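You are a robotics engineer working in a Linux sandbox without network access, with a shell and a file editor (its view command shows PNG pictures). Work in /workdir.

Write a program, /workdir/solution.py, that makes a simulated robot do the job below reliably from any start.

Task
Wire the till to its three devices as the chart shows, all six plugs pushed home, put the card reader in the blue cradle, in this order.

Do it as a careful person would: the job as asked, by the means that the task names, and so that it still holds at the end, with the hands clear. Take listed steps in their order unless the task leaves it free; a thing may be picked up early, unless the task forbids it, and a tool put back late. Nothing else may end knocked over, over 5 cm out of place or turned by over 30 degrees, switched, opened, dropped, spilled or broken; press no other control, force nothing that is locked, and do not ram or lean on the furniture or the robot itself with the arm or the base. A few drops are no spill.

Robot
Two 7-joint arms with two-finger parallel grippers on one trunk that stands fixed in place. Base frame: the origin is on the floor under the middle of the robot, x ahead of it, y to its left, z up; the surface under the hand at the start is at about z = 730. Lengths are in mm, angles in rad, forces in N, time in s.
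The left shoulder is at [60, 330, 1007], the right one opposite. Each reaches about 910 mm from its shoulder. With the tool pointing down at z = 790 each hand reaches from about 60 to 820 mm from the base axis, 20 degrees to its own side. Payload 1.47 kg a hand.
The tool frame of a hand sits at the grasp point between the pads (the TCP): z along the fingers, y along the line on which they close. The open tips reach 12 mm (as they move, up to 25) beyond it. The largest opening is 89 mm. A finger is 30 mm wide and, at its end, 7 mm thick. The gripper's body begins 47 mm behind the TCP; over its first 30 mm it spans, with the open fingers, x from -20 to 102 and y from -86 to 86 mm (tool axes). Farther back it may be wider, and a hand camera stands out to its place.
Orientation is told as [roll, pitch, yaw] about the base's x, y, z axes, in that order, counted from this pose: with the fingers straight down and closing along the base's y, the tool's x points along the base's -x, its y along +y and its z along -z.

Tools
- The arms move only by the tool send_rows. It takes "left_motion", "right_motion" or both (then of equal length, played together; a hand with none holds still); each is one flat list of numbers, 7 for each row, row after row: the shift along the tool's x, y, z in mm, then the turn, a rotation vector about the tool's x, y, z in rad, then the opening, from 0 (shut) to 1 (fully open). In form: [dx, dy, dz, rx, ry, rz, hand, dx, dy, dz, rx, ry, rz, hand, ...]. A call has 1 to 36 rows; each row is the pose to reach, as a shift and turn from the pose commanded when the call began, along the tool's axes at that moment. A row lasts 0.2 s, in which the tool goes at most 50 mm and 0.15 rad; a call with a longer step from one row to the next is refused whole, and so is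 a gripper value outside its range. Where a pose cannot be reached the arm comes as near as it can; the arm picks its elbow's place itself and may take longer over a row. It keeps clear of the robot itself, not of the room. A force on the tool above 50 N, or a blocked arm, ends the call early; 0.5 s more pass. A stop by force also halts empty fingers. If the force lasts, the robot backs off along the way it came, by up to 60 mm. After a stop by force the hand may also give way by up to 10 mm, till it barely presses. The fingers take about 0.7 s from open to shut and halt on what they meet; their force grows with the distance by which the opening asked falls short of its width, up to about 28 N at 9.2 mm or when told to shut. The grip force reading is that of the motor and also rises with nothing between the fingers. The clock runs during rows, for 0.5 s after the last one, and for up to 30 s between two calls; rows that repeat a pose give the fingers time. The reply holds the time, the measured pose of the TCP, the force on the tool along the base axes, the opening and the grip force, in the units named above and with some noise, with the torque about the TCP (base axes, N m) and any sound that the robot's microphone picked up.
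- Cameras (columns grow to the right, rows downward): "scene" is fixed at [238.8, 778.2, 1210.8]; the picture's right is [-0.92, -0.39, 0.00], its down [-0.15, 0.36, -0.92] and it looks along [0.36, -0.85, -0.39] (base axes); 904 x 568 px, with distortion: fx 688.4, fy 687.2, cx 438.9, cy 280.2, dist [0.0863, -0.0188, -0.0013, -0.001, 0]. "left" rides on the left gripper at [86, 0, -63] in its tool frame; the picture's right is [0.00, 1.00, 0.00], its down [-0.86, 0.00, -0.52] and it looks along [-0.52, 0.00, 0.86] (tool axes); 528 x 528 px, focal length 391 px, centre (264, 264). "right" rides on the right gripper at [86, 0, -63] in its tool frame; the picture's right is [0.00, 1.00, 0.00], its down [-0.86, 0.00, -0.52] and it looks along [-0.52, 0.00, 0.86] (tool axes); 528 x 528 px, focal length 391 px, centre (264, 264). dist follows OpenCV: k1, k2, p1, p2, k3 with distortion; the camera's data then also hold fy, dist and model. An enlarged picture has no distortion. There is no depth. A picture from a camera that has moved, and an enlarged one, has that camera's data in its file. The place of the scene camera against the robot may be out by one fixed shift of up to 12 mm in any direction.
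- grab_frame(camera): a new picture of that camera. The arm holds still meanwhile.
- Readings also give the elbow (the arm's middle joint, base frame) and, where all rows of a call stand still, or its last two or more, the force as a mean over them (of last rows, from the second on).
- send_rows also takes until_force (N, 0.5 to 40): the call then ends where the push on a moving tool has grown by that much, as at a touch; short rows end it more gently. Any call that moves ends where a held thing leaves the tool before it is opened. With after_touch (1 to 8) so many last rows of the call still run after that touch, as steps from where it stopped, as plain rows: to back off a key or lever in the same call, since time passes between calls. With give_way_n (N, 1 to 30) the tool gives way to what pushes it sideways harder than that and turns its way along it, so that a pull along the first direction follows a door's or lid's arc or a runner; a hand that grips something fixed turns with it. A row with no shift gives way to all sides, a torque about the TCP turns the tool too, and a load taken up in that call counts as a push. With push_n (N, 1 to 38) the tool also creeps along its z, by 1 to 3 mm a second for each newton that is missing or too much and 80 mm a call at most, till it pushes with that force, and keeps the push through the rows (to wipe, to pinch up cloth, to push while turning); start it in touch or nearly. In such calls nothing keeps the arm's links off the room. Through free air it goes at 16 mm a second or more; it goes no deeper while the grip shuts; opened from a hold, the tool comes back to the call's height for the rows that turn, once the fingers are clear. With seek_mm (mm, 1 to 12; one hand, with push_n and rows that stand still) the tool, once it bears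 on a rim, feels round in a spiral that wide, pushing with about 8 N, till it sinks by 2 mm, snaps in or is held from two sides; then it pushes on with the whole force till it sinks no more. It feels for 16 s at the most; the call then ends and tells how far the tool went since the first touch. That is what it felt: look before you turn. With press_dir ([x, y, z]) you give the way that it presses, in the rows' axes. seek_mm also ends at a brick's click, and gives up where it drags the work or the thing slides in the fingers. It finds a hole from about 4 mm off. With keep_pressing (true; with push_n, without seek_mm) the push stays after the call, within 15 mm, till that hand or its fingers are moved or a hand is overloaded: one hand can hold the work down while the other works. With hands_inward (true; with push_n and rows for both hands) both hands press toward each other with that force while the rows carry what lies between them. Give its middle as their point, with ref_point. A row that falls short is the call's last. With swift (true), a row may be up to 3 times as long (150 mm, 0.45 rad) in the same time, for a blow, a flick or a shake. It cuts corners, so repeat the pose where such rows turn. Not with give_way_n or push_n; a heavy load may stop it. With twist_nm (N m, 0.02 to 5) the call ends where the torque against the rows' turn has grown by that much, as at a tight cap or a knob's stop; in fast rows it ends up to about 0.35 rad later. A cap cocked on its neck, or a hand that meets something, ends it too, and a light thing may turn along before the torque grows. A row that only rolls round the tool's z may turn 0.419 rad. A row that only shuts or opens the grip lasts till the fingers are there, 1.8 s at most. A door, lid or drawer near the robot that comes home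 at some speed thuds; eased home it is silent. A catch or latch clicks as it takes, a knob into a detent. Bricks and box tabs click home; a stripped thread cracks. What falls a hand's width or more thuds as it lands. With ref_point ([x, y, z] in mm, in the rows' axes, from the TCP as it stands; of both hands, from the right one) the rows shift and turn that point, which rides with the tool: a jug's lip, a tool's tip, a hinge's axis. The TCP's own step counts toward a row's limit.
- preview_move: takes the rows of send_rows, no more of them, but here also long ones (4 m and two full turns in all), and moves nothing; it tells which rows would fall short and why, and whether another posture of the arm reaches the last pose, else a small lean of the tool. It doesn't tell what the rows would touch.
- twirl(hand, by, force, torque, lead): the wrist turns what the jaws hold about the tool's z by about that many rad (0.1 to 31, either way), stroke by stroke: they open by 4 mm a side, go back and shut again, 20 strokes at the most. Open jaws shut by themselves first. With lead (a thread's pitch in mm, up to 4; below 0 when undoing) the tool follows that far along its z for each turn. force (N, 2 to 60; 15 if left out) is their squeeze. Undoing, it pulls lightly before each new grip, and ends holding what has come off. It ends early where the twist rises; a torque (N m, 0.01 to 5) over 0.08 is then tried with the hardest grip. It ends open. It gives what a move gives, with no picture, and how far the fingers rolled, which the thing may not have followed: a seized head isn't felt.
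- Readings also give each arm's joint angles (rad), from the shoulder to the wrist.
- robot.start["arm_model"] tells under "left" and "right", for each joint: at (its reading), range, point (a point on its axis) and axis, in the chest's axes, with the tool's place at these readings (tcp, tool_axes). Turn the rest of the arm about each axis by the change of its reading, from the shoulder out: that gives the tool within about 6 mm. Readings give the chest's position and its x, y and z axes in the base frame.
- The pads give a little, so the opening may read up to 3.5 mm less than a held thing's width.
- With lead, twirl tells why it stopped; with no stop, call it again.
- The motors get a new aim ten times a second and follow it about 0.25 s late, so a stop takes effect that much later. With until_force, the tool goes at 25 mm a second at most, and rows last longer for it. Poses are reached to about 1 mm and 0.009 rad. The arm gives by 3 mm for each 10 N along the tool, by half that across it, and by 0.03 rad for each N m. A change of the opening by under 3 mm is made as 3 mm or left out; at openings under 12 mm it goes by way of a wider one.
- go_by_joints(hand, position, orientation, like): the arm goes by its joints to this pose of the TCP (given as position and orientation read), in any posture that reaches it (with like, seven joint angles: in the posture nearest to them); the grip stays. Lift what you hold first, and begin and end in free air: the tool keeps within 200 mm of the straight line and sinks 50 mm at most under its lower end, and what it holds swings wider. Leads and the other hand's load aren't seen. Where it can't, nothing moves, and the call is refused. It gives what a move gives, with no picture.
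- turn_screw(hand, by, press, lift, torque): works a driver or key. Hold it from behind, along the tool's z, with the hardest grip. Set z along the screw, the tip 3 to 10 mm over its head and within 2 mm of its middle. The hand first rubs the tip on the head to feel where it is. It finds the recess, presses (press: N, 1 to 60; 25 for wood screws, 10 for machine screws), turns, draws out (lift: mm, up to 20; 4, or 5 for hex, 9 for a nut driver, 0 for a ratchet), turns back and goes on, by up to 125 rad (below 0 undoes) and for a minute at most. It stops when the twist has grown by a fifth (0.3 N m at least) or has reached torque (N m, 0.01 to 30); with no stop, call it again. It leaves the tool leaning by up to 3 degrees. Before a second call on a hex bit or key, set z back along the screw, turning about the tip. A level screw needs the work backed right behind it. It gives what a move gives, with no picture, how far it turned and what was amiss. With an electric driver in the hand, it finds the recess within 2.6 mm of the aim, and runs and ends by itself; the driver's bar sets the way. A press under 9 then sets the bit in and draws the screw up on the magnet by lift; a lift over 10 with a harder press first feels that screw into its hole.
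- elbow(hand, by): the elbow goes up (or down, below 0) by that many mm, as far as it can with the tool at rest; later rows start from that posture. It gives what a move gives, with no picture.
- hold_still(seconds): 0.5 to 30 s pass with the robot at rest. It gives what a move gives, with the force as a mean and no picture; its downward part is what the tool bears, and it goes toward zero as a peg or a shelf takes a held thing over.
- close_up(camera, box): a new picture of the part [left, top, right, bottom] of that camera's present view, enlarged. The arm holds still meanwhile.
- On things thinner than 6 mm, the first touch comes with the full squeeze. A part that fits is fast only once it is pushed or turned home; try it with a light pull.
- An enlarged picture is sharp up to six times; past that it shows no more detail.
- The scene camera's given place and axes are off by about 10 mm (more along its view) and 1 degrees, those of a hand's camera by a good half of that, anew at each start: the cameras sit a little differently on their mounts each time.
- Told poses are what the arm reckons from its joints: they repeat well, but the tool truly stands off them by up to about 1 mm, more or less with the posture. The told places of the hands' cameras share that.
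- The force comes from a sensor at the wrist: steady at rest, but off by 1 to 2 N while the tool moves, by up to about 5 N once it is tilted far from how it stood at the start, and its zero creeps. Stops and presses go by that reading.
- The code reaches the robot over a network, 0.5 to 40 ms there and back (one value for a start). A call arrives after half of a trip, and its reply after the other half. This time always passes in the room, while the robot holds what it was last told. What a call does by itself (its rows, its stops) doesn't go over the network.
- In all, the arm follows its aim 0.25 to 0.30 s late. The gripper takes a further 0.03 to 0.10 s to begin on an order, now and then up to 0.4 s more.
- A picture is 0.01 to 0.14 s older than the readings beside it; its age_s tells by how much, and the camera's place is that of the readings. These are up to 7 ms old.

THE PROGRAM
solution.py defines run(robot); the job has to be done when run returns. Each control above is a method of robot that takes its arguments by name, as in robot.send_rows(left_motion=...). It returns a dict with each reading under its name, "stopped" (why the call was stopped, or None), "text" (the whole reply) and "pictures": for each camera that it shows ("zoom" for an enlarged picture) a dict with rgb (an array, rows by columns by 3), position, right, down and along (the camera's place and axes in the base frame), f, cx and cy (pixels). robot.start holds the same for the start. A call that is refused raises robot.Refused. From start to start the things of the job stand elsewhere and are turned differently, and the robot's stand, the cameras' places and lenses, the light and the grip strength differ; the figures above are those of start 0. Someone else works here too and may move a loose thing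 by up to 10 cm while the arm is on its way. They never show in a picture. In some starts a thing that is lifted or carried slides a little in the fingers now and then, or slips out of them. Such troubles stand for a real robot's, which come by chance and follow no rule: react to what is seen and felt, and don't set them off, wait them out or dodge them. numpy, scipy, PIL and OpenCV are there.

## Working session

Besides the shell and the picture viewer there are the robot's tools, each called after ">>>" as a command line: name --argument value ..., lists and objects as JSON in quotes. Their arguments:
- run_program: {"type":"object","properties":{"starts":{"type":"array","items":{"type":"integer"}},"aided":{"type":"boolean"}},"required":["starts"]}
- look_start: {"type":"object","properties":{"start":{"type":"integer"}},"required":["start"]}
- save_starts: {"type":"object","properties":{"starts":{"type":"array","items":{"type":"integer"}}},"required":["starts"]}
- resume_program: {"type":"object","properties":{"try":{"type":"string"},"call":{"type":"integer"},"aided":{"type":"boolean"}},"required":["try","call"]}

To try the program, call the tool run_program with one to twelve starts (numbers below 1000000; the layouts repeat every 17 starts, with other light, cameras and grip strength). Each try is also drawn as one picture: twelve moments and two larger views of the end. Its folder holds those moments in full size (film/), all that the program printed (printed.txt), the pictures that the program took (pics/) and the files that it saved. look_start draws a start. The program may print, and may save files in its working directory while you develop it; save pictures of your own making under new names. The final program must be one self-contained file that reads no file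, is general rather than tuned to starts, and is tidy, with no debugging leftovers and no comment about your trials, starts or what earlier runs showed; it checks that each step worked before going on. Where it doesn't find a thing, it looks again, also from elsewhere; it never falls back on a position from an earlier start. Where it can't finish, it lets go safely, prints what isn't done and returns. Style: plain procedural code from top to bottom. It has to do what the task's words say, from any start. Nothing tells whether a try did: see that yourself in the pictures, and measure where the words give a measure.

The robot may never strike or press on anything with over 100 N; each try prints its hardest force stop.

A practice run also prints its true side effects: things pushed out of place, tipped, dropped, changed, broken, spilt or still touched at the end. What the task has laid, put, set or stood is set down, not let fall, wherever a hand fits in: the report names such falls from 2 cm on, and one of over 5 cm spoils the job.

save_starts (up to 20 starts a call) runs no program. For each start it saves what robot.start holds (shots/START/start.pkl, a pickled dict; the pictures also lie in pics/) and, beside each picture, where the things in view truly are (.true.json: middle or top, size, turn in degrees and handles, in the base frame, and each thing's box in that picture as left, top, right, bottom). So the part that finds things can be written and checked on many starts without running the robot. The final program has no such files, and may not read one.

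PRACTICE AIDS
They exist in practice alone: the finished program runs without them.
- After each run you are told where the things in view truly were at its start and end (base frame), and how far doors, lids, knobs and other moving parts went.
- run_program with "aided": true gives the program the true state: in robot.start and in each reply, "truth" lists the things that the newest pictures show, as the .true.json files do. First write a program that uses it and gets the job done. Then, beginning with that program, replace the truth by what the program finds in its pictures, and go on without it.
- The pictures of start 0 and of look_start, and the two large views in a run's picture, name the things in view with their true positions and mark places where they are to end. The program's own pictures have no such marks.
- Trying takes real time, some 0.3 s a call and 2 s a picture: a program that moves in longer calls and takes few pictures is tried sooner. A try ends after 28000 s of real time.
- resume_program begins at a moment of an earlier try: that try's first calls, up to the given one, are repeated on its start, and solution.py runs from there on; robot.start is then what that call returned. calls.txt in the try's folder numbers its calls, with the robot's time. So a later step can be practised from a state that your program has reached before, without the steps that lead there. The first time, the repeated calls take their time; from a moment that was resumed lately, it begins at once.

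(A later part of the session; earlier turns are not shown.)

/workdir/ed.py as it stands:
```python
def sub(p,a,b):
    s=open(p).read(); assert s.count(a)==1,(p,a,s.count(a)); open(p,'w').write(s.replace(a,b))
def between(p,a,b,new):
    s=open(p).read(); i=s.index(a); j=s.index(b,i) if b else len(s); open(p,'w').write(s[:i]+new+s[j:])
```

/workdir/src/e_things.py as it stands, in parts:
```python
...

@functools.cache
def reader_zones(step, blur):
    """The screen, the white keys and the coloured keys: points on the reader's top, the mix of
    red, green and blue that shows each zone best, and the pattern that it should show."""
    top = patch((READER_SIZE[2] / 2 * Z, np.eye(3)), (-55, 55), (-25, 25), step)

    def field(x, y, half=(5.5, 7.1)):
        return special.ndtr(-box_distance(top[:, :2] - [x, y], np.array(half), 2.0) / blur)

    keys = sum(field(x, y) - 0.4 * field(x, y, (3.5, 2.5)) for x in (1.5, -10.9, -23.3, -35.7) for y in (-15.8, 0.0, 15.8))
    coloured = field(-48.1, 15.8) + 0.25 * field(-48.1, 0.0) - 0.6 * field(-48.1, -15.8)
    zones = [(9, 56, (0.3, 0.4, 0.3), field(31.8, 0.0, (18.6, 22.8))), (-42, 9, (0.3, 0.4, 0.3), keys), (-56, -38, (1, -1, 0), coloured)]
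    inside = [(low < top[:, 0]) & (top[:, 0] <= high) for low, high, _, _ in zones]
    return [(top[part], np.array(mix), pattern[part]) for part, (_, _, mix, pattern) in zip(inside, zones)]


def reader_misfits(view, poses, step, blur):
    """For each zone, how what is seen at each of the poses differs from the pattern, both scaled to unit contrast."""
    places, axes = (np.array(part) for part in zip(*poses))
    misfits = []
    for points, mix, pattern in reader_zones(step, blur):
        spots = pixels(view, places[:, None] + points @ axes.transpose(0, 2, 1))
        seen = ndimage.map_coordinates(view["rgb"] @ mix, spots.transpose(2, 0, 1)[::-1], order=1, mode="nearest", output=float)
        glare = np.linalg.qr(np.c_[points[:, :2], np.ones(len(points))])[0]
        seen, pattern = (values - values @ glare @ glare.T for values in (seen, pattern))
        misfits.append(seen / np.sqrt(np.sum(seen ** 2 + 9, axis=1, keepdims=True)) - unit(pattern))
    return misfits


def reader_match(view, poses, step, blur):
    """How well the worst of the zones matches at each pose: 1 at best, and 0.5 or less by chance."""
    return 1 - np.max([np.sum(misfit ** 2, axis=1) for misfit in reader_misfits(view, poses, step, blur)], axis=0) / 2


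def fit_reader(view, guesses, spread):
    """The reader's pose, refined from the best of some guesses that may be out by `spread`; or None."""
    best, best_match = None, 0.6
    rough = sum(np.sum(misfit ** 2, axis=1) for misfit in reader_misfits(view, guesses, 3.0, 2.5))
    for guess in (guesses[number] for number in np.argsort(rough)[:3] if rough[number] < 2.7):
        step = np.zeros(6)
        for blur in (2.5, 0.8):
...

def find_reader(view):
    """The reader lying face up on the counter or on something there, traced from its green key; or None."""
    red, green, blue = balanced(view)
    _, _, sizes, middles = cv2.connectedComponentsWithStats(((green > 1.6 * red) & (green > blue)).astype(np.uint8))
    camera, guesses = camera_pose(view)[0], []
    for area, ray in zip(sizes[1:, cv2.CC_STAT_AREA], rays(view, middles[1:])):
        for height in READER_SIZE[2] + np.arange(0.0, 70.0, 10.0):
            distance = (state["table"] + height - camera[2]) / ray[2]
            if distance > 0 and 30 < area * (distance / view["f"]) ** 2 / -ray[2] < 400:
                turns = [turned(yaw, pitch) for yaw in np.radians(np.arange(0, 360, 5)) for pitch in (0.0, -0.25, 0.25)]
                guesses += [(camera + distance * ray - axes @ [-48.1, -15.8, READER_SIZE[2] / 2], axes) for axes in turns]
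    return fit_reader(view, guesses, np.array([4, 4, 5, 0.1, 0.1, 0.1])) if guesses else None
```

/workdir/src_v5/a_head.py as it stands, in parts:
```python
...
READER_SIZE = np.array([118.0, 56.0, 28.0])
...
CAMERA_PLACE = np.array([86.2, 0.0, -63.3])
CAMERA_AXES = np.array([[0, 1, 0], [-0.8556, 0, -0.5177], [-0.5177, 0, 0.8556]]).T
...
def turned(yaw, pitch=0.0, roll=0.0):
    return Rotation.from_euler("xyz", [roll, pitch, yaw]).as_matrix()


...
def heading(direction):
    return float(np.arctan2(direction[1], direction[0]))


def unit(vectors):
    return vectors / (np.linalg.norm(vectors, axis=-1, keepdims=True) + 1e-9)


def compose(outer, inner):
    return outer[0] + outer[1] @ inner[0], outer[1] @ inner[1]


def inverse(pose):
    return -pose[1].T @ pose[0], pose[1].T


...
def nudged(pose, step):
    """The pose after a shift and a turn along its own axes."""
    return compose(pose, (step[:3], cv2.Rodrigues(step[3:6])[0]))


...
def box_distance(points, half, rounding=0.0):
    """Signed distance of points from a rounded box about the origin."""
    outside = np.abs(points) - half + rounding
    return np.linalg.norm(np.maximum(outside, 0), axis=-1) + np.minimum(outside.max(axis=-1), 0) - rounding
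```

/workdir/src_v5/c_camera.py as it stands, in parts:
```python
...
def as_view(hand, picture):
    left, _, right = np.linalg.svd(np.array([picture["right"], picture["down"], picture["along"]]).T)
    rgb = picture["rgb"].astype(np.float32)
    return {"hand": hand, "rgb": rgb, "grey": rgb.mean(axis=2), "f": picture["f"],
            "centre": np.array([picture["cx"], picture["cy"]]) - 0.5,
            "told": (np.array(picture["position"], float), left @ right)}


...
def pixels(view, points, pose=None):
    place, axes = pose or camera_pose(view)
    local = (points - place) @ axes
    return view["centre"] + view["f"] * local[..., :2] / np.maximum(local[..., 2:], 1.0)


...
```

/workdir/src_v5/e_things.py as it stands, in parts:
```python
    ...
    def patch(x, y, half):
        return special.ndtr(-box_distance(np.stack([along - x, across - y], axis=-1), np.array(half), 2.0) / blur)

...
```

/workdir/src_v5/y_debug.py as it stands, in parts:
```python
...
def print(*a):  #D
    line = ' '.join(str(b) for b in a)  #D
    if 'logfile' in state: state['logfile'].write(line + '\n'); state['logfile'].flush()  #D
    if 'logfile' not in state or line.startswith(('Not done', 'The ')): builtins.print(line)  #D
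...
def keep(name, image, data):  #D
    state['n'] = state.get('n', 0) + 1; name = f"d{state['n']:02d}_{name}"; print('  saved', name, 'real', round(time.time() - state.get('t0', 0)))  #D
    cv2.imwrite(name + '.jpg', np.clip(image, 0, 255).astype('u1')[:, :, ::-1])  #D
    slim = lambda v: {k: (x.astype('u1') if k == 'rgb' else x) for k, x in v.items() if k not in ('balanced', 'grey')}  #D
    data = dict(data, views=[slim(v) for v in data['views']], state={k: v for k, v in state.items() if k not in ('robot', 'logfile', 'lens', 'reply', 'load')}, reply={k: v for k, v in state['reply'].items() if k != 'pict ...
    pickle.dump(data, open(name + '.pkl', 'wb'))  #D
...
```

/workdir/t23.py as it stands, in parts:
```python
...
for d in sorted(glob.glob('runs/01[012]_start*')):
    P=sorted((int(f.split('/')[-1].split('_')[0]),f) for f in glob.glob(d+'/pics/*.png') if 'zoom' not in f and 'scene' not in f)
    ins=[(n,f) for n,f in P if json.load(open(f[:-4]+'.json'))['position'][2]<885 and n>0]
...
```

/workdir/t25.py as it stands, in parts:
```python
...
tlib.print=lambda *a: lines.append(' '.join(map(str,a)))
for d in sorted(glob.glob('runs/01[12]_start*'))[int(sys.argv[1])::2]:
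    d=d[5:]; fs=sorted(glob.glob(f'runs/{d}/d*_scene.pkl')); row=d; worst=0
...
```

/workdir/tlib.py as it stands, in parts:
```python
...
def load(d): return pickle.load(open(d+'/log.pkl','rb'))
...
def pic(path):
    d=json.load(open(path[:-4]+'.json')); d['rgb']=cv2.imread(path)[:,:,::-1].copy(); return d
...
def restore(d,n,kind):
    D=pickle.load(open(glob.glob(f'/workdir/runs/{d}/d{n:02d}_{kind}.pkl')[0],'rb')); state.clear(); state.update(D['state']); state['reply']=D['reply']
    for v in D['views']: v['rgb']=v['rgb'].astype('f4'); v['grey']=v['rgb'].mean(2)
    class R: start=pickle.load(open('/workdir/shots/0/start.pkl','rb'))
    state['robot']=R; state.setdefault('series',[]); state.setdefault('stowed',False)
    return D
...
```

```bash
cd /workdir && python3 - <<'E'
from ed import *
p='src/e_things.py'
between(p,'@functools.cache\ndef reader_zones','def find_reader','''@functools.cache
def reader_zones(step, blur):
    """The screen, the white keys and the coloured keys: what to look at, the points on the reader's top and their pattern."""
    top = patch((READER_SIZE[2] / 2 * Z, np.eye(3)), (-55, 55), (-25, 25), step)

    def field(x, y, half=(5.5, 7.1)):
        return special.ndtr(-box_distance(top[:, :2] - [x, y], np.array(half), 2.0) / blur)

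    white = sum(field(x, y) - 0.4 * field(x, y, (3.5, 2.5)) for x in (1.5, -10.9, -23.3, -35.7) for y in (-15.8, 0.0, 15.8))
    coloured = field(-48.1, 15.8) + 0.25 * field(-48.1, 0.0) - 0.6 * field(-48.1, -15.8)
    zones = [("grey", top[:, 0] > 9, field(31.8, 0.0, (18.6, 22.8))), ("grey", np.abs(top[:, 0] + 16.5) < 25.5, white),
             ("redness", top[:, 0] < -38, coloured)]
    return [(layer, top[part], pattern[part]) for layer, part, pattern in zones]


def reader_misfits(view, poses, step, blur):
    """For each zone, how what is seen at each pose differs from the pattern, apart from contrast and an even glare."""
    places, axes = (np.array(part) for part in zip(*poses))
    misfits = []
    for layer, points, pattern in reader_zones(step, blur):
        spots = pixels(view, places[:, None] + points @ axes.transpose(0, 2, 1))
        seen = ndimage.map_coordinates(view[layer], spots.transpose(2, 0, 1)[::-1], order=1, mode="nearest", output=float)
        glare = np.linalg.qr(np.c_[points[:, :2], np.ones(len(points))])[0]
        seen, pattern = (values - values @ glare @ glare.T for values in (seen, pattern))
        misfits.append(seen / np.sqrt(np.sum(seen ** 2 + 9, axis=1, keepdims=True)) - unit(pattern))
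    return misfits


def fit_reader(view, guesses, spread):
    """The reader's pose, refined from the best of some guesses that may be out by `spread`; or None."""
    rough = sum(np.sum(misfit ** 2, axis=1) for misfit in reader_misfits(view, guesses, 3.0, 2.5))
    for guess in (guesses[number] for number in np.argsort(rough)[:4] if rough[number] < 3.0):
        step = np.zeros(6)
        for blur in (2.5, 0.8):
            def misfit(trial):
                return np.r_[np.hstack(reader_misfits(view, [nudged(guess, trial * spread)], 1.0, blur))[0], 0.03 * trial]

            step = least_squares(misfit, step, xtol=1e-3, ftol=1e-4, max_nfev=20).x
        pose = nudged(guess, step * spread)
        print('  reader', pose[0].round(1), round(heading(pose[1][:, 0]), 2), pose[1][:2, 2].round(2), round(rough.min(), 2), [round(float(np.sum(zone ** 2)), 2) for zone in reader_misfits(view, [pose], 1.0, 0.8)])  #D
        if all(np.sum(zone ** 2) < 0.6 for zone in reader_misfits(view, [pose], 1.0, 0.8)):
            return pose
    return None


''')
sub('src/c_camera.py','''"grey": rgb.mean(axis=2), "f": picture["f"],
            "centre"''','''"grey": rgb.mean(axis=2), "redness": rgb[..., 0] - rgb[..., 1],
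            "f": picture["f"], "centre"''')
sub('src/y_debug.py',"('balanced', 'grey')","('balanced', 'grey', 'redness')")
sub('tlib.py',"v['grey']=v['rgb'].mean(2)","v['grey']=v['rgb'].mean(2); v['redness']=v['rgb'][...,0]-v['rgb'][...,1]")
E
cat > t28.py <<'E'
from tlib import *
import tlib
lines=[]
tlib.print=lambda *a: lines.append(' '.join(map(str,a)))
for d in sorted(glob.glob('runs/01[12]_start*')):
    P=sorted((int(f.split('/')[-1].split('_')[0]),f) for f in glob.glob(d+'/pics/*.png') if 'zoom' not in f and 'scene' not in f)
    restore(d[5:],1,'scene')
    for n,f in P:
        if n==0 or json.load(open(f[:-4]+'.json'))['position'][2]>875: continue
        v=as_view(f.split('_')[-1][:-4],pic(f)); tool=compose(v['told'],inverse((CAMERA_PLACE,CAMERA_AXES)))
        lean=np.arcsin(np.linalg.norm(tool[1][:2,2])); yaw=heading(np.cross(tool[1][:,1],Z))
        c=tool[0]+21.5*tool[1][:,2]+(2.5-15*np.sin(lean))*Z
        out=[]
        for flip in (0,1):
            e=(c,turned(yaw+flip*np.pi)); lines.clear(); t=time.time()
            G=[nudged(e,np.array([s,0,dr,0,pt,0])) for s in np.arange(-60,61,4.) for dr in np.arange(-12,5,2.) for pt in np.arange(-.45,.46,.075)]
            p=fit_reader(v,G,np.array([6,1,3,.02,.1,.02]))
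            if lines: out.append(f"f{flip} {time.time()-t:.1f}s "+(f"{((p[0]-c)@e[1]).round(1)} {cv2.Rodrigues(e[1].T@p[1])[0].ravel().round(2)} " if p else 'NONE ')+' '.join(l[l.rindex(']',0,-2)+1:] for l in lines))
        sys.stdout.write(f"{d[5:]} {n} {lean:.2f} {' || '.join(out)}\n")
E
python3 t28.py | cut -c1-230
```

```text
011_start34 768 0.32 f0 0.6s [ 1.5 -0.4 -0.8] [-0.   -0.   -0.01]  1.37 [0.13, 0.29, 0.1] || f1 0.9s NONE  2.52 [0.99, 1.16, 1.14]  2.52 [0.86, 1.2, 0.86]  2.52 [0.81, 1.2, 0.9]  2.52 [0.7, 1.16, 1.17]
011_start34 772 0.32 f0 0.4s [ 1.7 -0.1 -0.9] [-0. -0.  0.]  1.67 [0.26, 0.31, 0.11] || f1 1.0s NONE  2.69 [1.19, 0.83, 0.95]  2.69 [0.97, 0.8, 1.05]  2.69 [1.05, 1.06, 1.06]  2.69 [0.97, 0.78, 1.06]
011_start35 606 0.02 f0 0.6s [ 1.2 -0.2 -1.5] [-0.01 -0.02 -0.01]  1.48 [0.16, 0.3, 0.06] || f1 0.8s NONE  2.35 [1.08, 0.92, 0.97]  2.35 [0.79, 1.11, 1.01]  2.35 [0.76, 1.37, 0.67]  2.35 [0.82, 1.11, 1.01]
011_start38 687 0.33 f0 0.5s [ 2.7 -0.2 -1.3] [-0.   -0.   -0.01]  1.55 [0.18, 0.32, 0.1] || f1 0.4s NONE  2.98 [0.69, 1.4, 1.16]
011_start38 691 0.33 f0 0.6s [ 1.6 -0.1 -1.1] [-0.01  0.01 -0.01]  2.12 [0.44, 0.34, 0.11]
011_start38 729 0.32 f0 0.5s [ 1.  -0.1  1.6] [-0.   -0.05 -0.  ]  1.53 [0.15, 0.34, 0.1] || f1 0.8s NONE  2.66 [0.54, 1.17, 1.13]  2.66 [0.82, 1.22, 1.12]  2.66 [0.66, 1.36, 1.08]  2.66 [1.15, 0.88, 1.12]
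011_start38 733 0.28 f0 0.5s [-0.2 -0.1  1.5] [-0.01 -0.   -0.01]  2.06 [0.34, 0.33, 0.1]
011_start40 567 0.33 f0 0.8s NONE  2.87 [1.01, 1.12, 1.24]  2.87 [0.61, 1.47, 1.1]  2.87 [0.88, 0.91, 1.18] || f1 0.3s [-2.2  0.  -1.6] [-0.  0.  0.]  1.71 [0.23, 0.32, 0.11]
011_start40 572 0.33 f0 0.8s NONE  2.84 [1.0, 1.29, 1.14]  2.84 [0.91, 1.15, 1.21]  2.84 [0.63, 1.5, 1.07]  2.84 [1.21, 1.3, 1.13] || f1 0.4s [-2.2  0.  -1.6] [-0.  0.  0.]  1.75 [0.25, 0.37, 0.08]
011_start42 604 0.17 f0 0.4s NONE  2.95 [1.12, 1.37, 1.08] || f1 0.4s [-4.5  0.  -2.6] [0.   0.01 0.  ]  1.48 [0.09, 0.28, 0.06]
011_start42 608 0.17 f0 0.7s NONE  2.85 [1.08, 1.15, 1.16]  2.85 [1.03, 1.19, 1.12]  2.85 [1.39, 1.28, 1.13] || f1 0.3s [-4.6  0.  -2.6] [0.   0.01 0.  ]  1.72 [0.1, 0.34, 0.08]
011_start45 1056 0.33 f0 0.9s NONE  2.67 [0.86, 1.09, 0.98]  2.67 [0.59, 1.35, 1.2]  2.67 [0.86, 1.08, 0.95]  2.67 [0.64, 1.32, 1.05] || f1 0.5s [ 3.2 -0.1  0.7] [ 0.   -0.    0.01]  1.95 [0.4, 0.47, 0.13]
011_start45 1060 0.32 f1 0.4s [-2.9  0.  -1.8] [ 0.  0. -0.]  1.77 [0.12, 0.41, 0.07]
011_start46 605 0.17 f1 0.4s [-3.2 -0.  -2.3] [ 0.  0. -0.]  1.71 [0.18, 0.34, 0.05]
011_start46 609 0.17 f0 0.7s NONE  2.87 [0.99, 1.22, 1.03]  2.87 [1.0, 1.18, 1.09]  2.87 [0.62, 1.55, 1.17] || f1 0.4s [-3.3 -0.1 -2.3] [ 0.  0. -0.]  1.79 [0.17, 0.35, 0.06]
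011_start47 588 0.48 
011_start47 598 0.48 f1 0.4s [-0.9 -0.1 -1.9] [-0.    0.01 -0.  ]  1.95 [0.32, 0.44, 0.14]
011_start48 638 0.34 f0 0.8s NONE  2.76 [1.03, 1.2, 0.98]  2.76 [0.59, 1.5, 1.02]  2.76 [0.61, 1.54, 1.12]  2.76 [1.08, 1.19, 0.96] || f1 0.3s [-2.5 -0.  -1. ] [0.   0.01 0.  ]  2.04 [0.17, 0.3, 0.11]
011_start48 642 0.33 f1 0.4s [-2.4 -0.  -1.2] [ 0.  0. -0.]  1.77 [0.14, 0.36, 0.08]
011_start48 701 0.32 f0 0.8s NONE  2.81 [0.98, 1.18, 1.06]  2.81 [0.91, 0.97, 1.1]  2.81 [0.66, 1.19, 1.08]  2.81 [0.92, 1.2, 1.09] || f1 0.5s [ 0.1 -0.   2.5] [ 0.01  0.06 -0.  ]  1.4 [0.16, 0.27, 0.09]
011_start49 673 0.33 f0 0.8s NONE  2.86 [1.04, 1.16, 1.02]  2.86 [1.03, 1.2, 1.01]  2.86 [1.01, 1.27, 1.15]  2.86 [1.01, 1.15, 0.94] || f1 0.4s [-2.1 -0.  -1.6] [ 0.    0.01 -0.  ]  1.75 [0.13, 0.3, 0.09]
011_start49 677 0.32 f1 0.4s [-2.2  0.  -1.8] [ 0.  0. -0.]  1.9 [0.12, 0.35, 0.08]
011_start50 750 0.17 f0 0.5s NONE  2.93 [0.85, 1.13, 1.16] || f1 0.5s [-2.3 -0.  -1.9] [-0.    0.01 -0.01]  1.68 [0.12, 0.32, 0.07]
011_start50 754 0.15 f0 0.6s NONE  2.9 [0.63, 1.39, 1.32]  2.9 [0.66, 1.35, 1.32] || f1 0.5s [-2.5 -0.1 -2.5] [ 0.   -0.01 -0.01]  1.64 [0.1, 0.34, 0.08]
012_start51 603 0.33 f0 0.5s [ 1.7 -0.2 -0.9] [-0.01 -0.01 -0.  ]  1.6 [0.13, 0.31, 0.09] || f1 0.9s NONE  2.24 [0.49, 1.22, 1.04]  2.24 [0.63, 1.17, 0.95]  2.24 [0.73, 1.25, 0.94]  2.24 [1.08, 0.9, 0.99]
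012_start51 607 0.32 f0 0.5s [ 1.6 -0.1 -1.2] [-0.01  0.    0.  ]  1.79 [0.34, 0.35, 0.1] || f1 0.5s NONE  2.99 [0.93, 1.19, 0.98]
012_start52 610 0.01 f0 0.5s [ 0.9 -0.3 -2. ] [-0.   -0.02 -0.01]  1.48 [0.17, 0.39, 0.06] || f1 0.9s NONE  2.2 [0.52, 0.93, 0.93]  2.2 [0.57, 0.93, 0.96]  2.2 [0.65, 0.93, 1.03]  2.2 [0.76, 1.18, 1.05]
012_start55 2237 0.18 f0 0.4s [ 1.8  0.2 -1.4] [ 0.01 -0.01  0.  ]  1.39 [0.1, 0.37, 0.07] || f1 0.9s NONE  2.6 [0.47, 1.19, 1.14]  2.6 [0.91, 1.08, 1.07]  2.6 [1.43, 0.96, 1.06]  2.6 [1.33, 0.77, 1.1]
012_start55 2241 0.17 f0 0.5s [ 1.3 -0.1 -1.5] [-0.01  0.01 -0.01]  1.69 [0.19, 0.35, 0.08] || f1 1.0s NONE  2.45 [1.09, 0.9, 1.02]  2.45 [1.03, 0.88, 1.06]  2.45 [1.03, 0.97, 0.99]  2.45 [1.25, 1.06, 1.27]
012_start56 640 0.17 f0 0.5s [-0.1  0.  -2. ] [-0.01 -0.01  0.01]  1.41 [0.13, 0.3, 0.06] || f1 1.0s NONE  2.26 [0.66, 1.39, 0.64]  2.26 [0.54, 1.08, 1.06]  2.26 [0.85, 1.06, 1.06]  2.26 [0.83, 1.06, 1.06]
012_start56 644 0.17 f0 0.4s [ 0.1 -0.2 -2.2] [-0.   -0.01 -0.  ]  1.56 [0.13, 0.29, 0.06] || f1 0.9s NONE  2.57 [0.43, 1.04, 1.11]  2.57 [1.04, 1.06, 1.11]  2.57 [1.04, 1.06, 1.11]  2.57 [1.01, 1.05, 1.12]
012_start59 746 0.17 f0 0.6s NONE  2.94 [1.09, 1.08, 1.06]  2.94 [1.09, 1.0, 1.13] || f1 0.5s [-1.8 -0.1 -3.8] [ 0.    0.   -0.01]  1.6 [0.09, 0.27, 0.08]
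012_start59 751 0.16 f0 0.7s NONE  2.64 [0.55, 1.26, 1.38]  2.64 [0.57, 1.13, 1.54]  2.64 [0.76, 1.19, 1.03]  2.64 [0.75, 1.17, 1.02] || f1 0.5s [-1.8 -0.1 -3.9] [-0.   -0.   -0.01]  1.8 [0.09, 0.36, 0.09]
012_start61 633 0.17 f0 0.5s [-1.1  0.1 -2. ] [-0.   -0.01  0.  ]  1.58 [0.17, 0.41, 0.08] || f1 0.9s NONE  2.42 [0.45, 1.17, 1.05]  2.42 [0.6, 1.22, 1.11]  2.42 [0.52, 1.16, 0.86]  2.42 [0.49, 1.17, 1.15]
012_start61 637 0.16 f0 0.5s [-0.2 -0.2 -2.9] [-0.01  0.    0.  ]  1.61 [0.34, 0.4, 0.09]
012_start62 641 0.34 f0 0.8s NONE  2.63 [0.99, 1.17, 0.97]  2.63 [0.95, 1.18, 0.98]  2.63 [0.96, 1.18, 0.89]  2.63 [0.98, 1.23, 0.97] || f1 0.4s [ 2.  -0.   0.9] [ 0.01  0.01 -0.  ]  1.9 [0.45, 0.55, 0.14]
012_start62 645 0.32 f1 0.4s [-4.3  0.  -1.8] [ 0.  0. -0.]  1.93 [0.14, 0.48, 0.08]
012_start63 637 0.17 f1 0.4s [-1.5  0.  -1.8] [ 0.01  0.01 -0.  ]  1.66 [0.09, 0.29, 0.08]
012_start63 642 0.16 f0 1.0s NONE  2.27 [0.49, 1.2, 0.99]  2.27 [0.89, 1.14, 1.15]  2.27 [0.94, 1.12, 1.08]  2.27 [0.86, 1.18, 1.0] || f1 0.5s [-0.7 -0.  -1.8] [ 0.  0. -0.]  1.6 [0.08, 0.32, 0.1]
012_start64 768 0.48 
012_start64 777 0.48 f0 1.2s NONE  2.79 [0.71, 1.22, 1.22]  2.79 [0.72, 1.37, 0.96]  2.79 [0.74, 1.25, 1.25]  2.79 [0.54, 1.22, 0.9] || f1 0.4s [-1.  -0.1 -1.1] [-0.01  0.01 -0.  ]  1.8 [0.29, 0.45, 0.12]
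012_start64 781 0.47 f0 1.1s NONE  2.58 [0.66, 1.23, 1.53]  2.58 [0.51, 1.16, 1.19]  2.58 [0.5, 1.33, 1.22]  2.58 [0.58, 1.31, 1.55] || f1 0.3s [-3.1 -0.  -1.8] [-0.  0. -0.]  1.55 [0.33, 0.44, 0.13]
012_start66 603 0.36 f1 0.5s [56.8 -0.9 -4.2] [-0.02  0.05 -0.01]  2.26 [0.59, 0.4, 0.11]
012_start66 607 0.35 f1 0.5s [57.2 -0.7 -3.3] [-0.01  0.03 -0.01]  2.1 [0.53, 0.37, 0.09]
012_start66 687 0.60 f0 0.7s NONE  2.65 [0.62, 1.15, 0.98]  2.65 [0.99, 0.86, 1.0]  2.65 [1.05, 0.89, 1.0]  2.65 [0.64, 1.2, 1.03] || f1 0.6s NONE  2.88 [0.83, 0.87, 0.97]  2.88 [0.82, 1.12, 1.02]
012_start66 692 0.63 f0 0.8s NONE  2.85 [0.82, 1.01, 1.04]  2.85 [0.78, 1.05, 1.07]  2.85 [0.74, 1.11, 1.03]  2.85 [0.75, 1.1, 1.05] || f1 0.4s NONE  2.97 [0.98, 1.06, 0.98]
012_start66 697 0.60 f0 0.4s NONE  2.96 [0.86, 1.09, 0.99]  2.96 [1.1, 0.9, 1.01]
012_start66 1256 0.37 f0 0.4s [ 5.5 -0.1 -0.5] [ 0.   -0.04 -0.  ]  1.94 [0.15, 0.3, 0.1] || f1 1.0s NONE  2.48 [1.08, 0.92, 0.93]  2.48 [0.77, 1.27, 0.72]  2.48 [1.11, 0.94, 0.88]  2.48 [1.09, 1.02, 0.97]
012_start66 1260 0.33 f0 0.4s [ 4.3 -0.1 -0.9] [-0.    0.   -0.01]  2.15 [0.33, 0.31, 0.11] || f1 0.6s NONE  2.85 [1.03, 0.96, 1.25]  2.85 [0.98, 1.19, 0.91]
```

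```bash
cd /workdir && python3 - <<'E'
from ed import *
p='src/e_things.py'
between(p,'@functools.cache\ndef reader_zones','def fit_reader','''@functools.cache
def reader_zones(step):
    """The screen, the white keys and the coloured keys: what to look at, a grid on the reader's top and its pattern."""
    top = np.stack(np.meshgrid(np.arange(-55, 56, step), np.arange(-25.5, 26, step), READER_SIZE[2] / 2, indexing="ij"), axis=-1)[:, :, 0]

    def field(x, y, half=(5.5, 7.1)):
        return 200 * special.ndtr(-box_distance(top[..., :2] - [x, y], np.array(half), 2.0) / 0.6)

    white = sum(field(x, y) - 0.4 * field(x, y, (3.5, 2.5)) for x in (1.5, -10.9, -23.3, -35.7) for y in (-15.8, 0.0, 15.8))
    coloured = field(-48.1, 15.8) + 0.25 * field(-48.1, 0.0) - 0.6 * field(-48.1, -15.8)
    along = top[:, 0, 0]
    zones = [("grey", along > 9, field(31.8, 0.0, (18.6, 22.8))), ("grey", (along > -42) & (along < 9), white), ("redness", along < -38, coloured)]
    return [(layer, top[rows], pattern[rows]) for layer, rows, pattern in zones]


def reader_misfits(view, poses, step, blur):
    """For each zone, how what is seen at each pose differs from the pattern, apart from contrast and an even glare."""
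    places, axes = (np.array(part) for part in zip(*poses))
    misfits = []
    for layer, grid, pattern in reader_zones(step):
        points = grid.reshape(-1, 3)
        spots = pixels(view, places[:, None] + points @ axes.transpose(0, 2, 1))
        seen = ndimage.map_coordinates(view[layer], spots.transpose(2, 0, 1)[::-1], order=1, mode="nearest", output=float)
        both = np.r_[seen.reshape(-1, *pattern.shape), pattern[None]]
        both = ndimage.gaussian_filter(both, (0, blur / step, blur / step)).reshape(len(both), -1)
        glare = np.linalg.qr(points)[0]
        both -= both @ glare @ glare.T
        both /= np.sqrt(np.sum(both ** 2 + 4, axis=1, keepdims=True))
        misfits.append(both[:-1] - both[-1])
    return misfits


''')
sub(p,'guesses, 3.0, 2.5)','guesses, 3.0, 1.5)')
sub(p,'for blur in (2.5, 0.8):','for blur in (2.0, 0.8):')
sub(p,'** 2) < 0.6 for','** 2) < 0.65 for')
E
python3 t28.py | sed -E 's/f[01] [0-9.]+s NONE +([0-9.]+) (\[[^]]*\])[^|]*/NONE \1 \2 /g' | cut -c1-150
```

```text
011_start34 768 0.32 f0 0.5s [ 1.6 -0.3 -0.8] [-0.   -0.   -0.01]  1.02 [0.12, 0.18, 0.06] || NONE 2.82 [0.65, 0.91, 0.96] 
011_start34 772 0.32 f0 0.3s [ 1.2 -0.3 -0.8] [-0.01  0.   -0.01]  1.17 [0.25, 0.23, 0.06] || NONE 2.64 [1.02, 0.68, 0.99] 
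011_start35 606 0.02 f0 0.4s [ 1.5 -0.1 -1.6] [-0.01 -0.02 -0.01]  0.71 [0.12, 0.13, 0.02] || NONE 2.3 [0.89, 0.82, 0.9] 
011_start38 687 0.33 f0 0.4s [ 2.  -0.5 -0.9] [-0.   -0.   -0.01]  0.94 [0.12, 0.17, 0.05] || NONE 2.99 [1.08, 0.8, 1.1] 
011_start38 691 0.33 f0 0.5s [ 2.9 -0.  -1.7] [-0.01  0.01 -0.01]  1.27 [0.41, 0.18, 0.08]
011_start38 729 0.32 f0 0.4s [0.8 0.  1.7] [ 0.   -0.05 -0.  ]  1.07 [0.13, 0.16, 0.05] || NONE 2.8 [0.81, 0.86, 1.07] 
011_start38 733 0.28 f0 0.4s [ 1.  -0.   0.9] [-0.01 -0.01 -0.01]  1.59 [0.31, 0.14, 0.07]
011_start40 567 0.33 NONE 2.73 [0.55, 0.98, 0.76] || f1 0.4s [-3.5  0.1 -2.1] [-0.    0.01  0.  ]  0.8 [0.18, 0.21, 0.1]
011_start40 572 0.33 f1 0.4s [-3.5  0.1 -2.1] [-0.    0.01  0.  ]  0.95 [0.2, 0.31, 0.06]
011_start42 604 0.17 NONE 2.74 [1.29, 0.67, 0.88] || f1 0.4s [-4.7  0.1 -2.7] [-0.    0.02  0.01]  0.62 [0.07, 0.13, 0.05]
011_start42 608 0.17 f1 0.3s [-5.3  0.  -3. ] [-0.    0.02  0.  ]  0.84 [0.07, 0.2, 0.07]
011_start45 1056 0.33 NONE 2.64 [0.81, 0.93, 0.86] || f1 0.4s [-4.1 -0.  -2.2] [ 0.01  0.02 -0.  ]  1.32 [0.11, 0.22, 0.08]
011_start45 1060 0.32 f1 0.4s [-4.1 -0.  -2.4] [ 0.    0.01 -0.  ]  0.92 [0.08, 0.27, 0.06]
011_start46 605 0.17 f1 0.4s [-2.8  0.1 -2.3] [0.   0.01 0.  ]  1.13 [0.07, 0.14, 0.04]
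011_start46 609 0.17 NONE 2.59 [0.75, 1.02, 0.84] || f1 0.4s [-3.   0.  -2.4] [0.   0.01 0.  ]  1.21 [0.06, 0.16, 0.05]
011_start47 588 0.48 
011_start47 598 0.48 f1 0.4s [-0.5 -0.  -1.8] [-0.    0.01 -0.  ]  1.44 [0.27, 0.4, 0.11]
011_start48 638 0.34 NONE 2.9 [0.83, 0.93, 0.99] || f1 0.4s [-3.7 -0.1 -1.5] [0.   0.02 0.  ]  1.36 [0.13, 0.23, 0.1]
011_start48 642 0.33 f1 0.3s [-3.6 -0.  -1.7] [ 0.    0.01 -0.  ]  1.26 [0.11, 0.33, 0.07]
011_start48 701 0.32 NONE 2.87 [0.82, 1.06, 1.08] || f1 0.3s [-0.8 -0.   2.1] [ 0.01  0.06 -0.01]  0.87 [0.12, 0.19, 0.08]
011_start49 673 0.33 NONE 2.56 [0.93, 0.72, 0.95] || f1 0.5s [-2.3  0.1 -1.7] [ 0.    0.01 -0.  ]  0.95 [0.1, 0.16, 0.08]
011_start49 677 0.32 f1 0.4s [-3.3  0.  -2.3] [ 0.01  0.01 -0.  ]  1.15 [0.09, 0.2, 0.06]
011_start50 750 0.17 NONE 2.96 [0.8, 0.73, 1.13] || f1 0.5s [-2.8 -0.  -2.3] [-0.    0.01 -0.01]  1.1 [0.07, 0.15, 0.05]
011_start50 754 0.15 f1 0.4s [-3.  -0.  -2.7] [ 0.   -0.01 -0.01]  1.21 [0.06, 0.17, 0.06]
012_start51 603 0.33 f0 0.4s [ 2.4 -0.1 -1.3] [-0.01 -0.01 -0.  ]  1.02 [0.12, 0.15, 0.07] || NONE 2.4 [0.93, 0.72, 0.93] 
012_start51 607 0.32 f0 0.5s [ 2.3 -0.1 -1.5] [-0.01  0.    0.  ]  1.1 [0.33, 0.21, 0.07] || NONE 2.78 [0.93, 0.9, 1.1] 
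012_start52 610 0.01 f0 0.4s [-0.1 -0.1 -1.5] [ 0. -0.  0.]  0.63 [0.06, 0.16, 0.03] || NONE 2.43 [0.85, 0.85, 0.97] 
012_start55 2237 0.18 f0 0.4s [ 1.5 -0.5 -1.2] [-0.01 -0.01 -0.01]  0.95 [0.06, 0.18, 0.03] || NONE 2.5 [1.02, 0.7, 1.05] 
012_start55 2241 0.17 f0 0.4s [ 1.9 -0.  -1.9] [-0.01  0.01 -0.  ]  1.18 [0.12, 0.17, 0.04] || NONE 2.43 [0.8, 0.8, 0.9] 
012_start56 640 0.17 f0 0.3s [-0.4 -0.  -1.9] [-0.01 -0.    0.  ]  0.5 [0.07, 0.14, 0.03] || NONE 2.38 [0.58, 1.25, 0.6] 
012_start56 644 0.17 f0 0.4s [ 0.1 -0.1 -2.2] [-0.   -0.01 -0.  ]  0.61 [0.11, 0.13, 0.03] || NONE 2.42 [0.97, 0.76, 1.01] 
012_start59 746 0.17 NONE 2.87 [0.82, 0.84, 1.1] || f1 0.3s [-1.9  0.  -3.9] [ 0.    0.01 -0.  ]  1.18 [0.06, 0.14, 0.07]
012_start59 751 0.16 f1 0.4s [-2.5 -0.1 -4.4] [-0.    0.   -0.01]  1.48 [0.06, 0.23, 0.08]
012_start61 633 0.17 f0 0.5s [-0.5 -0.  -2.4] [-0.   -0.01  0.  ]  0.98 [0.08, 0.17, 0.03] || NONE 2.68 [0.78, 1.03, 0.94] 
012_start61 637 0.16 f0 0.5s [-0.4 -0.  -2.8] [-0.  0.  0.]  1.5 [0.3, 0.18, 0.04] || NONE 2.93 [1.1, 0.99, 0.85] 
012_start62 641 0.34 NONE 2.78 [0.57, 0.96, 0.91] || f1 0.5s [ 0.2 -0.   0.2] [ 0.    0.01 -0.  ]  1.6 [0.28, 0.24, 0.1]
012_start62 645 0.32 NONE 2.81 [1.21, 1.22, 1.01] || f1 0.4s [-6.3  0.  -2.5] [ 0.    0.01 -0.  ]  1.46 [0.11, 0.3, 0.06]
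012_start63 637 0.17 NONE 2.87 [1.06, 0.69, 1.06] || f1 0.3s [-1.5  0.1 -1.9] [ 0.01  0.01 -0.  ]  1.2 [0.06, 0.13, 0.07]
012_start63 642 0.16 NONE 2.77 [0.53, 1.25, 0.95] || f1 0.5s [-1.8  0.1 -2.3] [ 0.  0. -0.]  1.15 [0.05, 0.14, 0.07]
012_start64 768 0.48 
012_start64 777 0.48 NONE 2.99 [0.65, 1.09, 1.05] || f1 0.3s [-1.2 -0.2 -1.2] [-0.01  0.01 -0.01]  1.4 [0.25, 0.46, 0.1]
012_start64 781 0.47 NONE 2.79 [0.52, 1.04, 1.31] || f1 0.4s [-3.4  0.1 -1.9] [-0.  0. -0.]  1.15 [0.29, 0.44, 0.1]
012_start66 603 0.36 f1 0.5s [57.3 -1.  -3.5] [-0.01  0.04 -0.02]  1.73 [0.49, 0.13, 0.06]
012_start66 607 0.35 f1 0.4s [57.1 -1.  -3.4] [-0.    0.04 -0.02]  1.61 [0.45, 0.13, 0.07]
012_start66 687 0.60 NONE 2.87 [0.93, 0.79, 0.95] || NONE 2.9 [0.65, 0.98, 0.98] 
012_start66 692 0.63 NONE 2.85 [0.91, 0.95, 0.97] 
012_start66 697 0.60 
012_start66 1256 0.37 f0 0.4s [ 1.4 -0.1  1.2] [ 0.   -0.03  0.  ]  1.69 [0.24, 0.25, 0.09] || NONE 2.61 [0.91, 0.75, 0.88] 
012_start66 1260 0.33 f0 0.4s [ 4.2 -0.6 -0.8] [-0.    0.   -0.02]  1.38 [0.31, 0.19, 0.06] || NONE 2.84 [1.34, 0.78, 0.68] 
```

```bash
cd /workdir && for d in runs/01[12]_start*; do echo "$d $(awk '/^DO cradle/{f=1} f' $d/log.txt | grep -E "reader in hand|in cradle|lowered" | awk '!/reader in hand/ || $NF>0.44' | head -4 | sed -E 's/  reader in hand (\[[^]]*\]).*/\1/; s/(cradle\? \[[^]]*\]).*/\1/' | tr '\n' ' ')"; done | cut -c6-200
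```

```text
011_start34   lowered [ 0.8  0.2 -0. ]   in cradle? [ 0.1 -0.1 -0. ] 
011_start35 [ 0.3 -0.1 -0.5]   lowered [ 0.4  0.  -0.5]   in cradle? [ 0.  -0.1 -0.2] 
011_start38   lowered [-0.2  0.4 -1.5]   in cradle? [-3.5  0.8 -0. ] 
011_start40   lowered [ 1.4 -0.6  0.7]   in cradle? [ 0.6 -0.   0. ] 
011_start42 [ 0.5  0.4 -0.3]   lowered [0.8 0.  0.1]   in cradle? [ 0.3 -0.1 -0.1] 
011_start44 
011_start45 [ 0.2  0.1 -0.6]   lowered [ 0.5  0.5 -0. ]   in cradle? [ 0.3  0.5 -0. ] 
011_start46 [ 0.1 -0.1 -0.3] [ 0.7 -0.2 -0.6]   lowered [ 0.4 -0.1 -0.8]   in cradle? [-1.3 -1.6  0. ] 
011_start47 
011_start48 
011_start49   lowered [-0.1  0.2  0.4]   in cradle? [-0.1  0.1 -0.1] 
011_start50 [ 0.1 -0.  -0.5]   lowered [0.5 0.2 0. ]   in cradle? [ 0.4  0.  -0. ] 
012_start51 [ 1.4 -0.1 -0.6] [-0.2  0.   0. ]   lowered [ 0.4 -0.  -1.2]   in cradle? [-1.2 -0.4 -1.2] 
012_start52 [ 0.6 -1.6 -0.5] [-0.  -0.3  0.2]   lowered [ 0.4  0.1 -0.7]   in cradle? [-0.2  0.2 -0.8] 
012_start54 
012_start55 [ 1.6  0.6 -0.3] [-0.2 -0.4 -0. ]   lowered [ 1.2  0.3 -0.7]   in cradle? [-0.1 -0.2 -0.9] 
012_start56 [-0.1  0.1 -0.2] [ 0.3 -0.2  0.1]   lowered [-0.6 -0.5 -1. ]   in cradle? [-1.9 -0.7 -0.3] 
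012_start59 [ 0.5 -1.  -0.3] [-0.1  0.1  0.3]   lowered [ 0.2 -0.  -0.4]   in cradle? [-1.3 -0.3  0.4] 
012_start61 [-0.7 -0.9 -0.3] [0.1 0.2 0.2]   lowered [ 0.4  0.4 -0.8]   in cradle? [-0.9  0.5  0. ] 
012_start62 [ 4.1  0.4 -2.6] [-0.  -0.  -0.2]   lowered [ 0.7  0.8 -0.8]   in cradle? [-1.2  0.7 -0.4] 
012_start63 [ 0.9 -1.  -0. ] [-0.1  0.2 -0.1]   lowered [ 0.6  0.2 -1. ]   in cradle? [-0.9 -0.2 -0.7] 
012_start64   lowered [ 0.7 -0.5 -3.7]   in cradle? [-4.5  9.   3.5] 
012_start65 
012_start66   lowered [-0.5  0.8  4.3]   in cradle? [-53.3   1.6  15.7]   lowered [-0.2 -0.8 12.2]   lowered [ 0.8 -0.4  8.1] 
```

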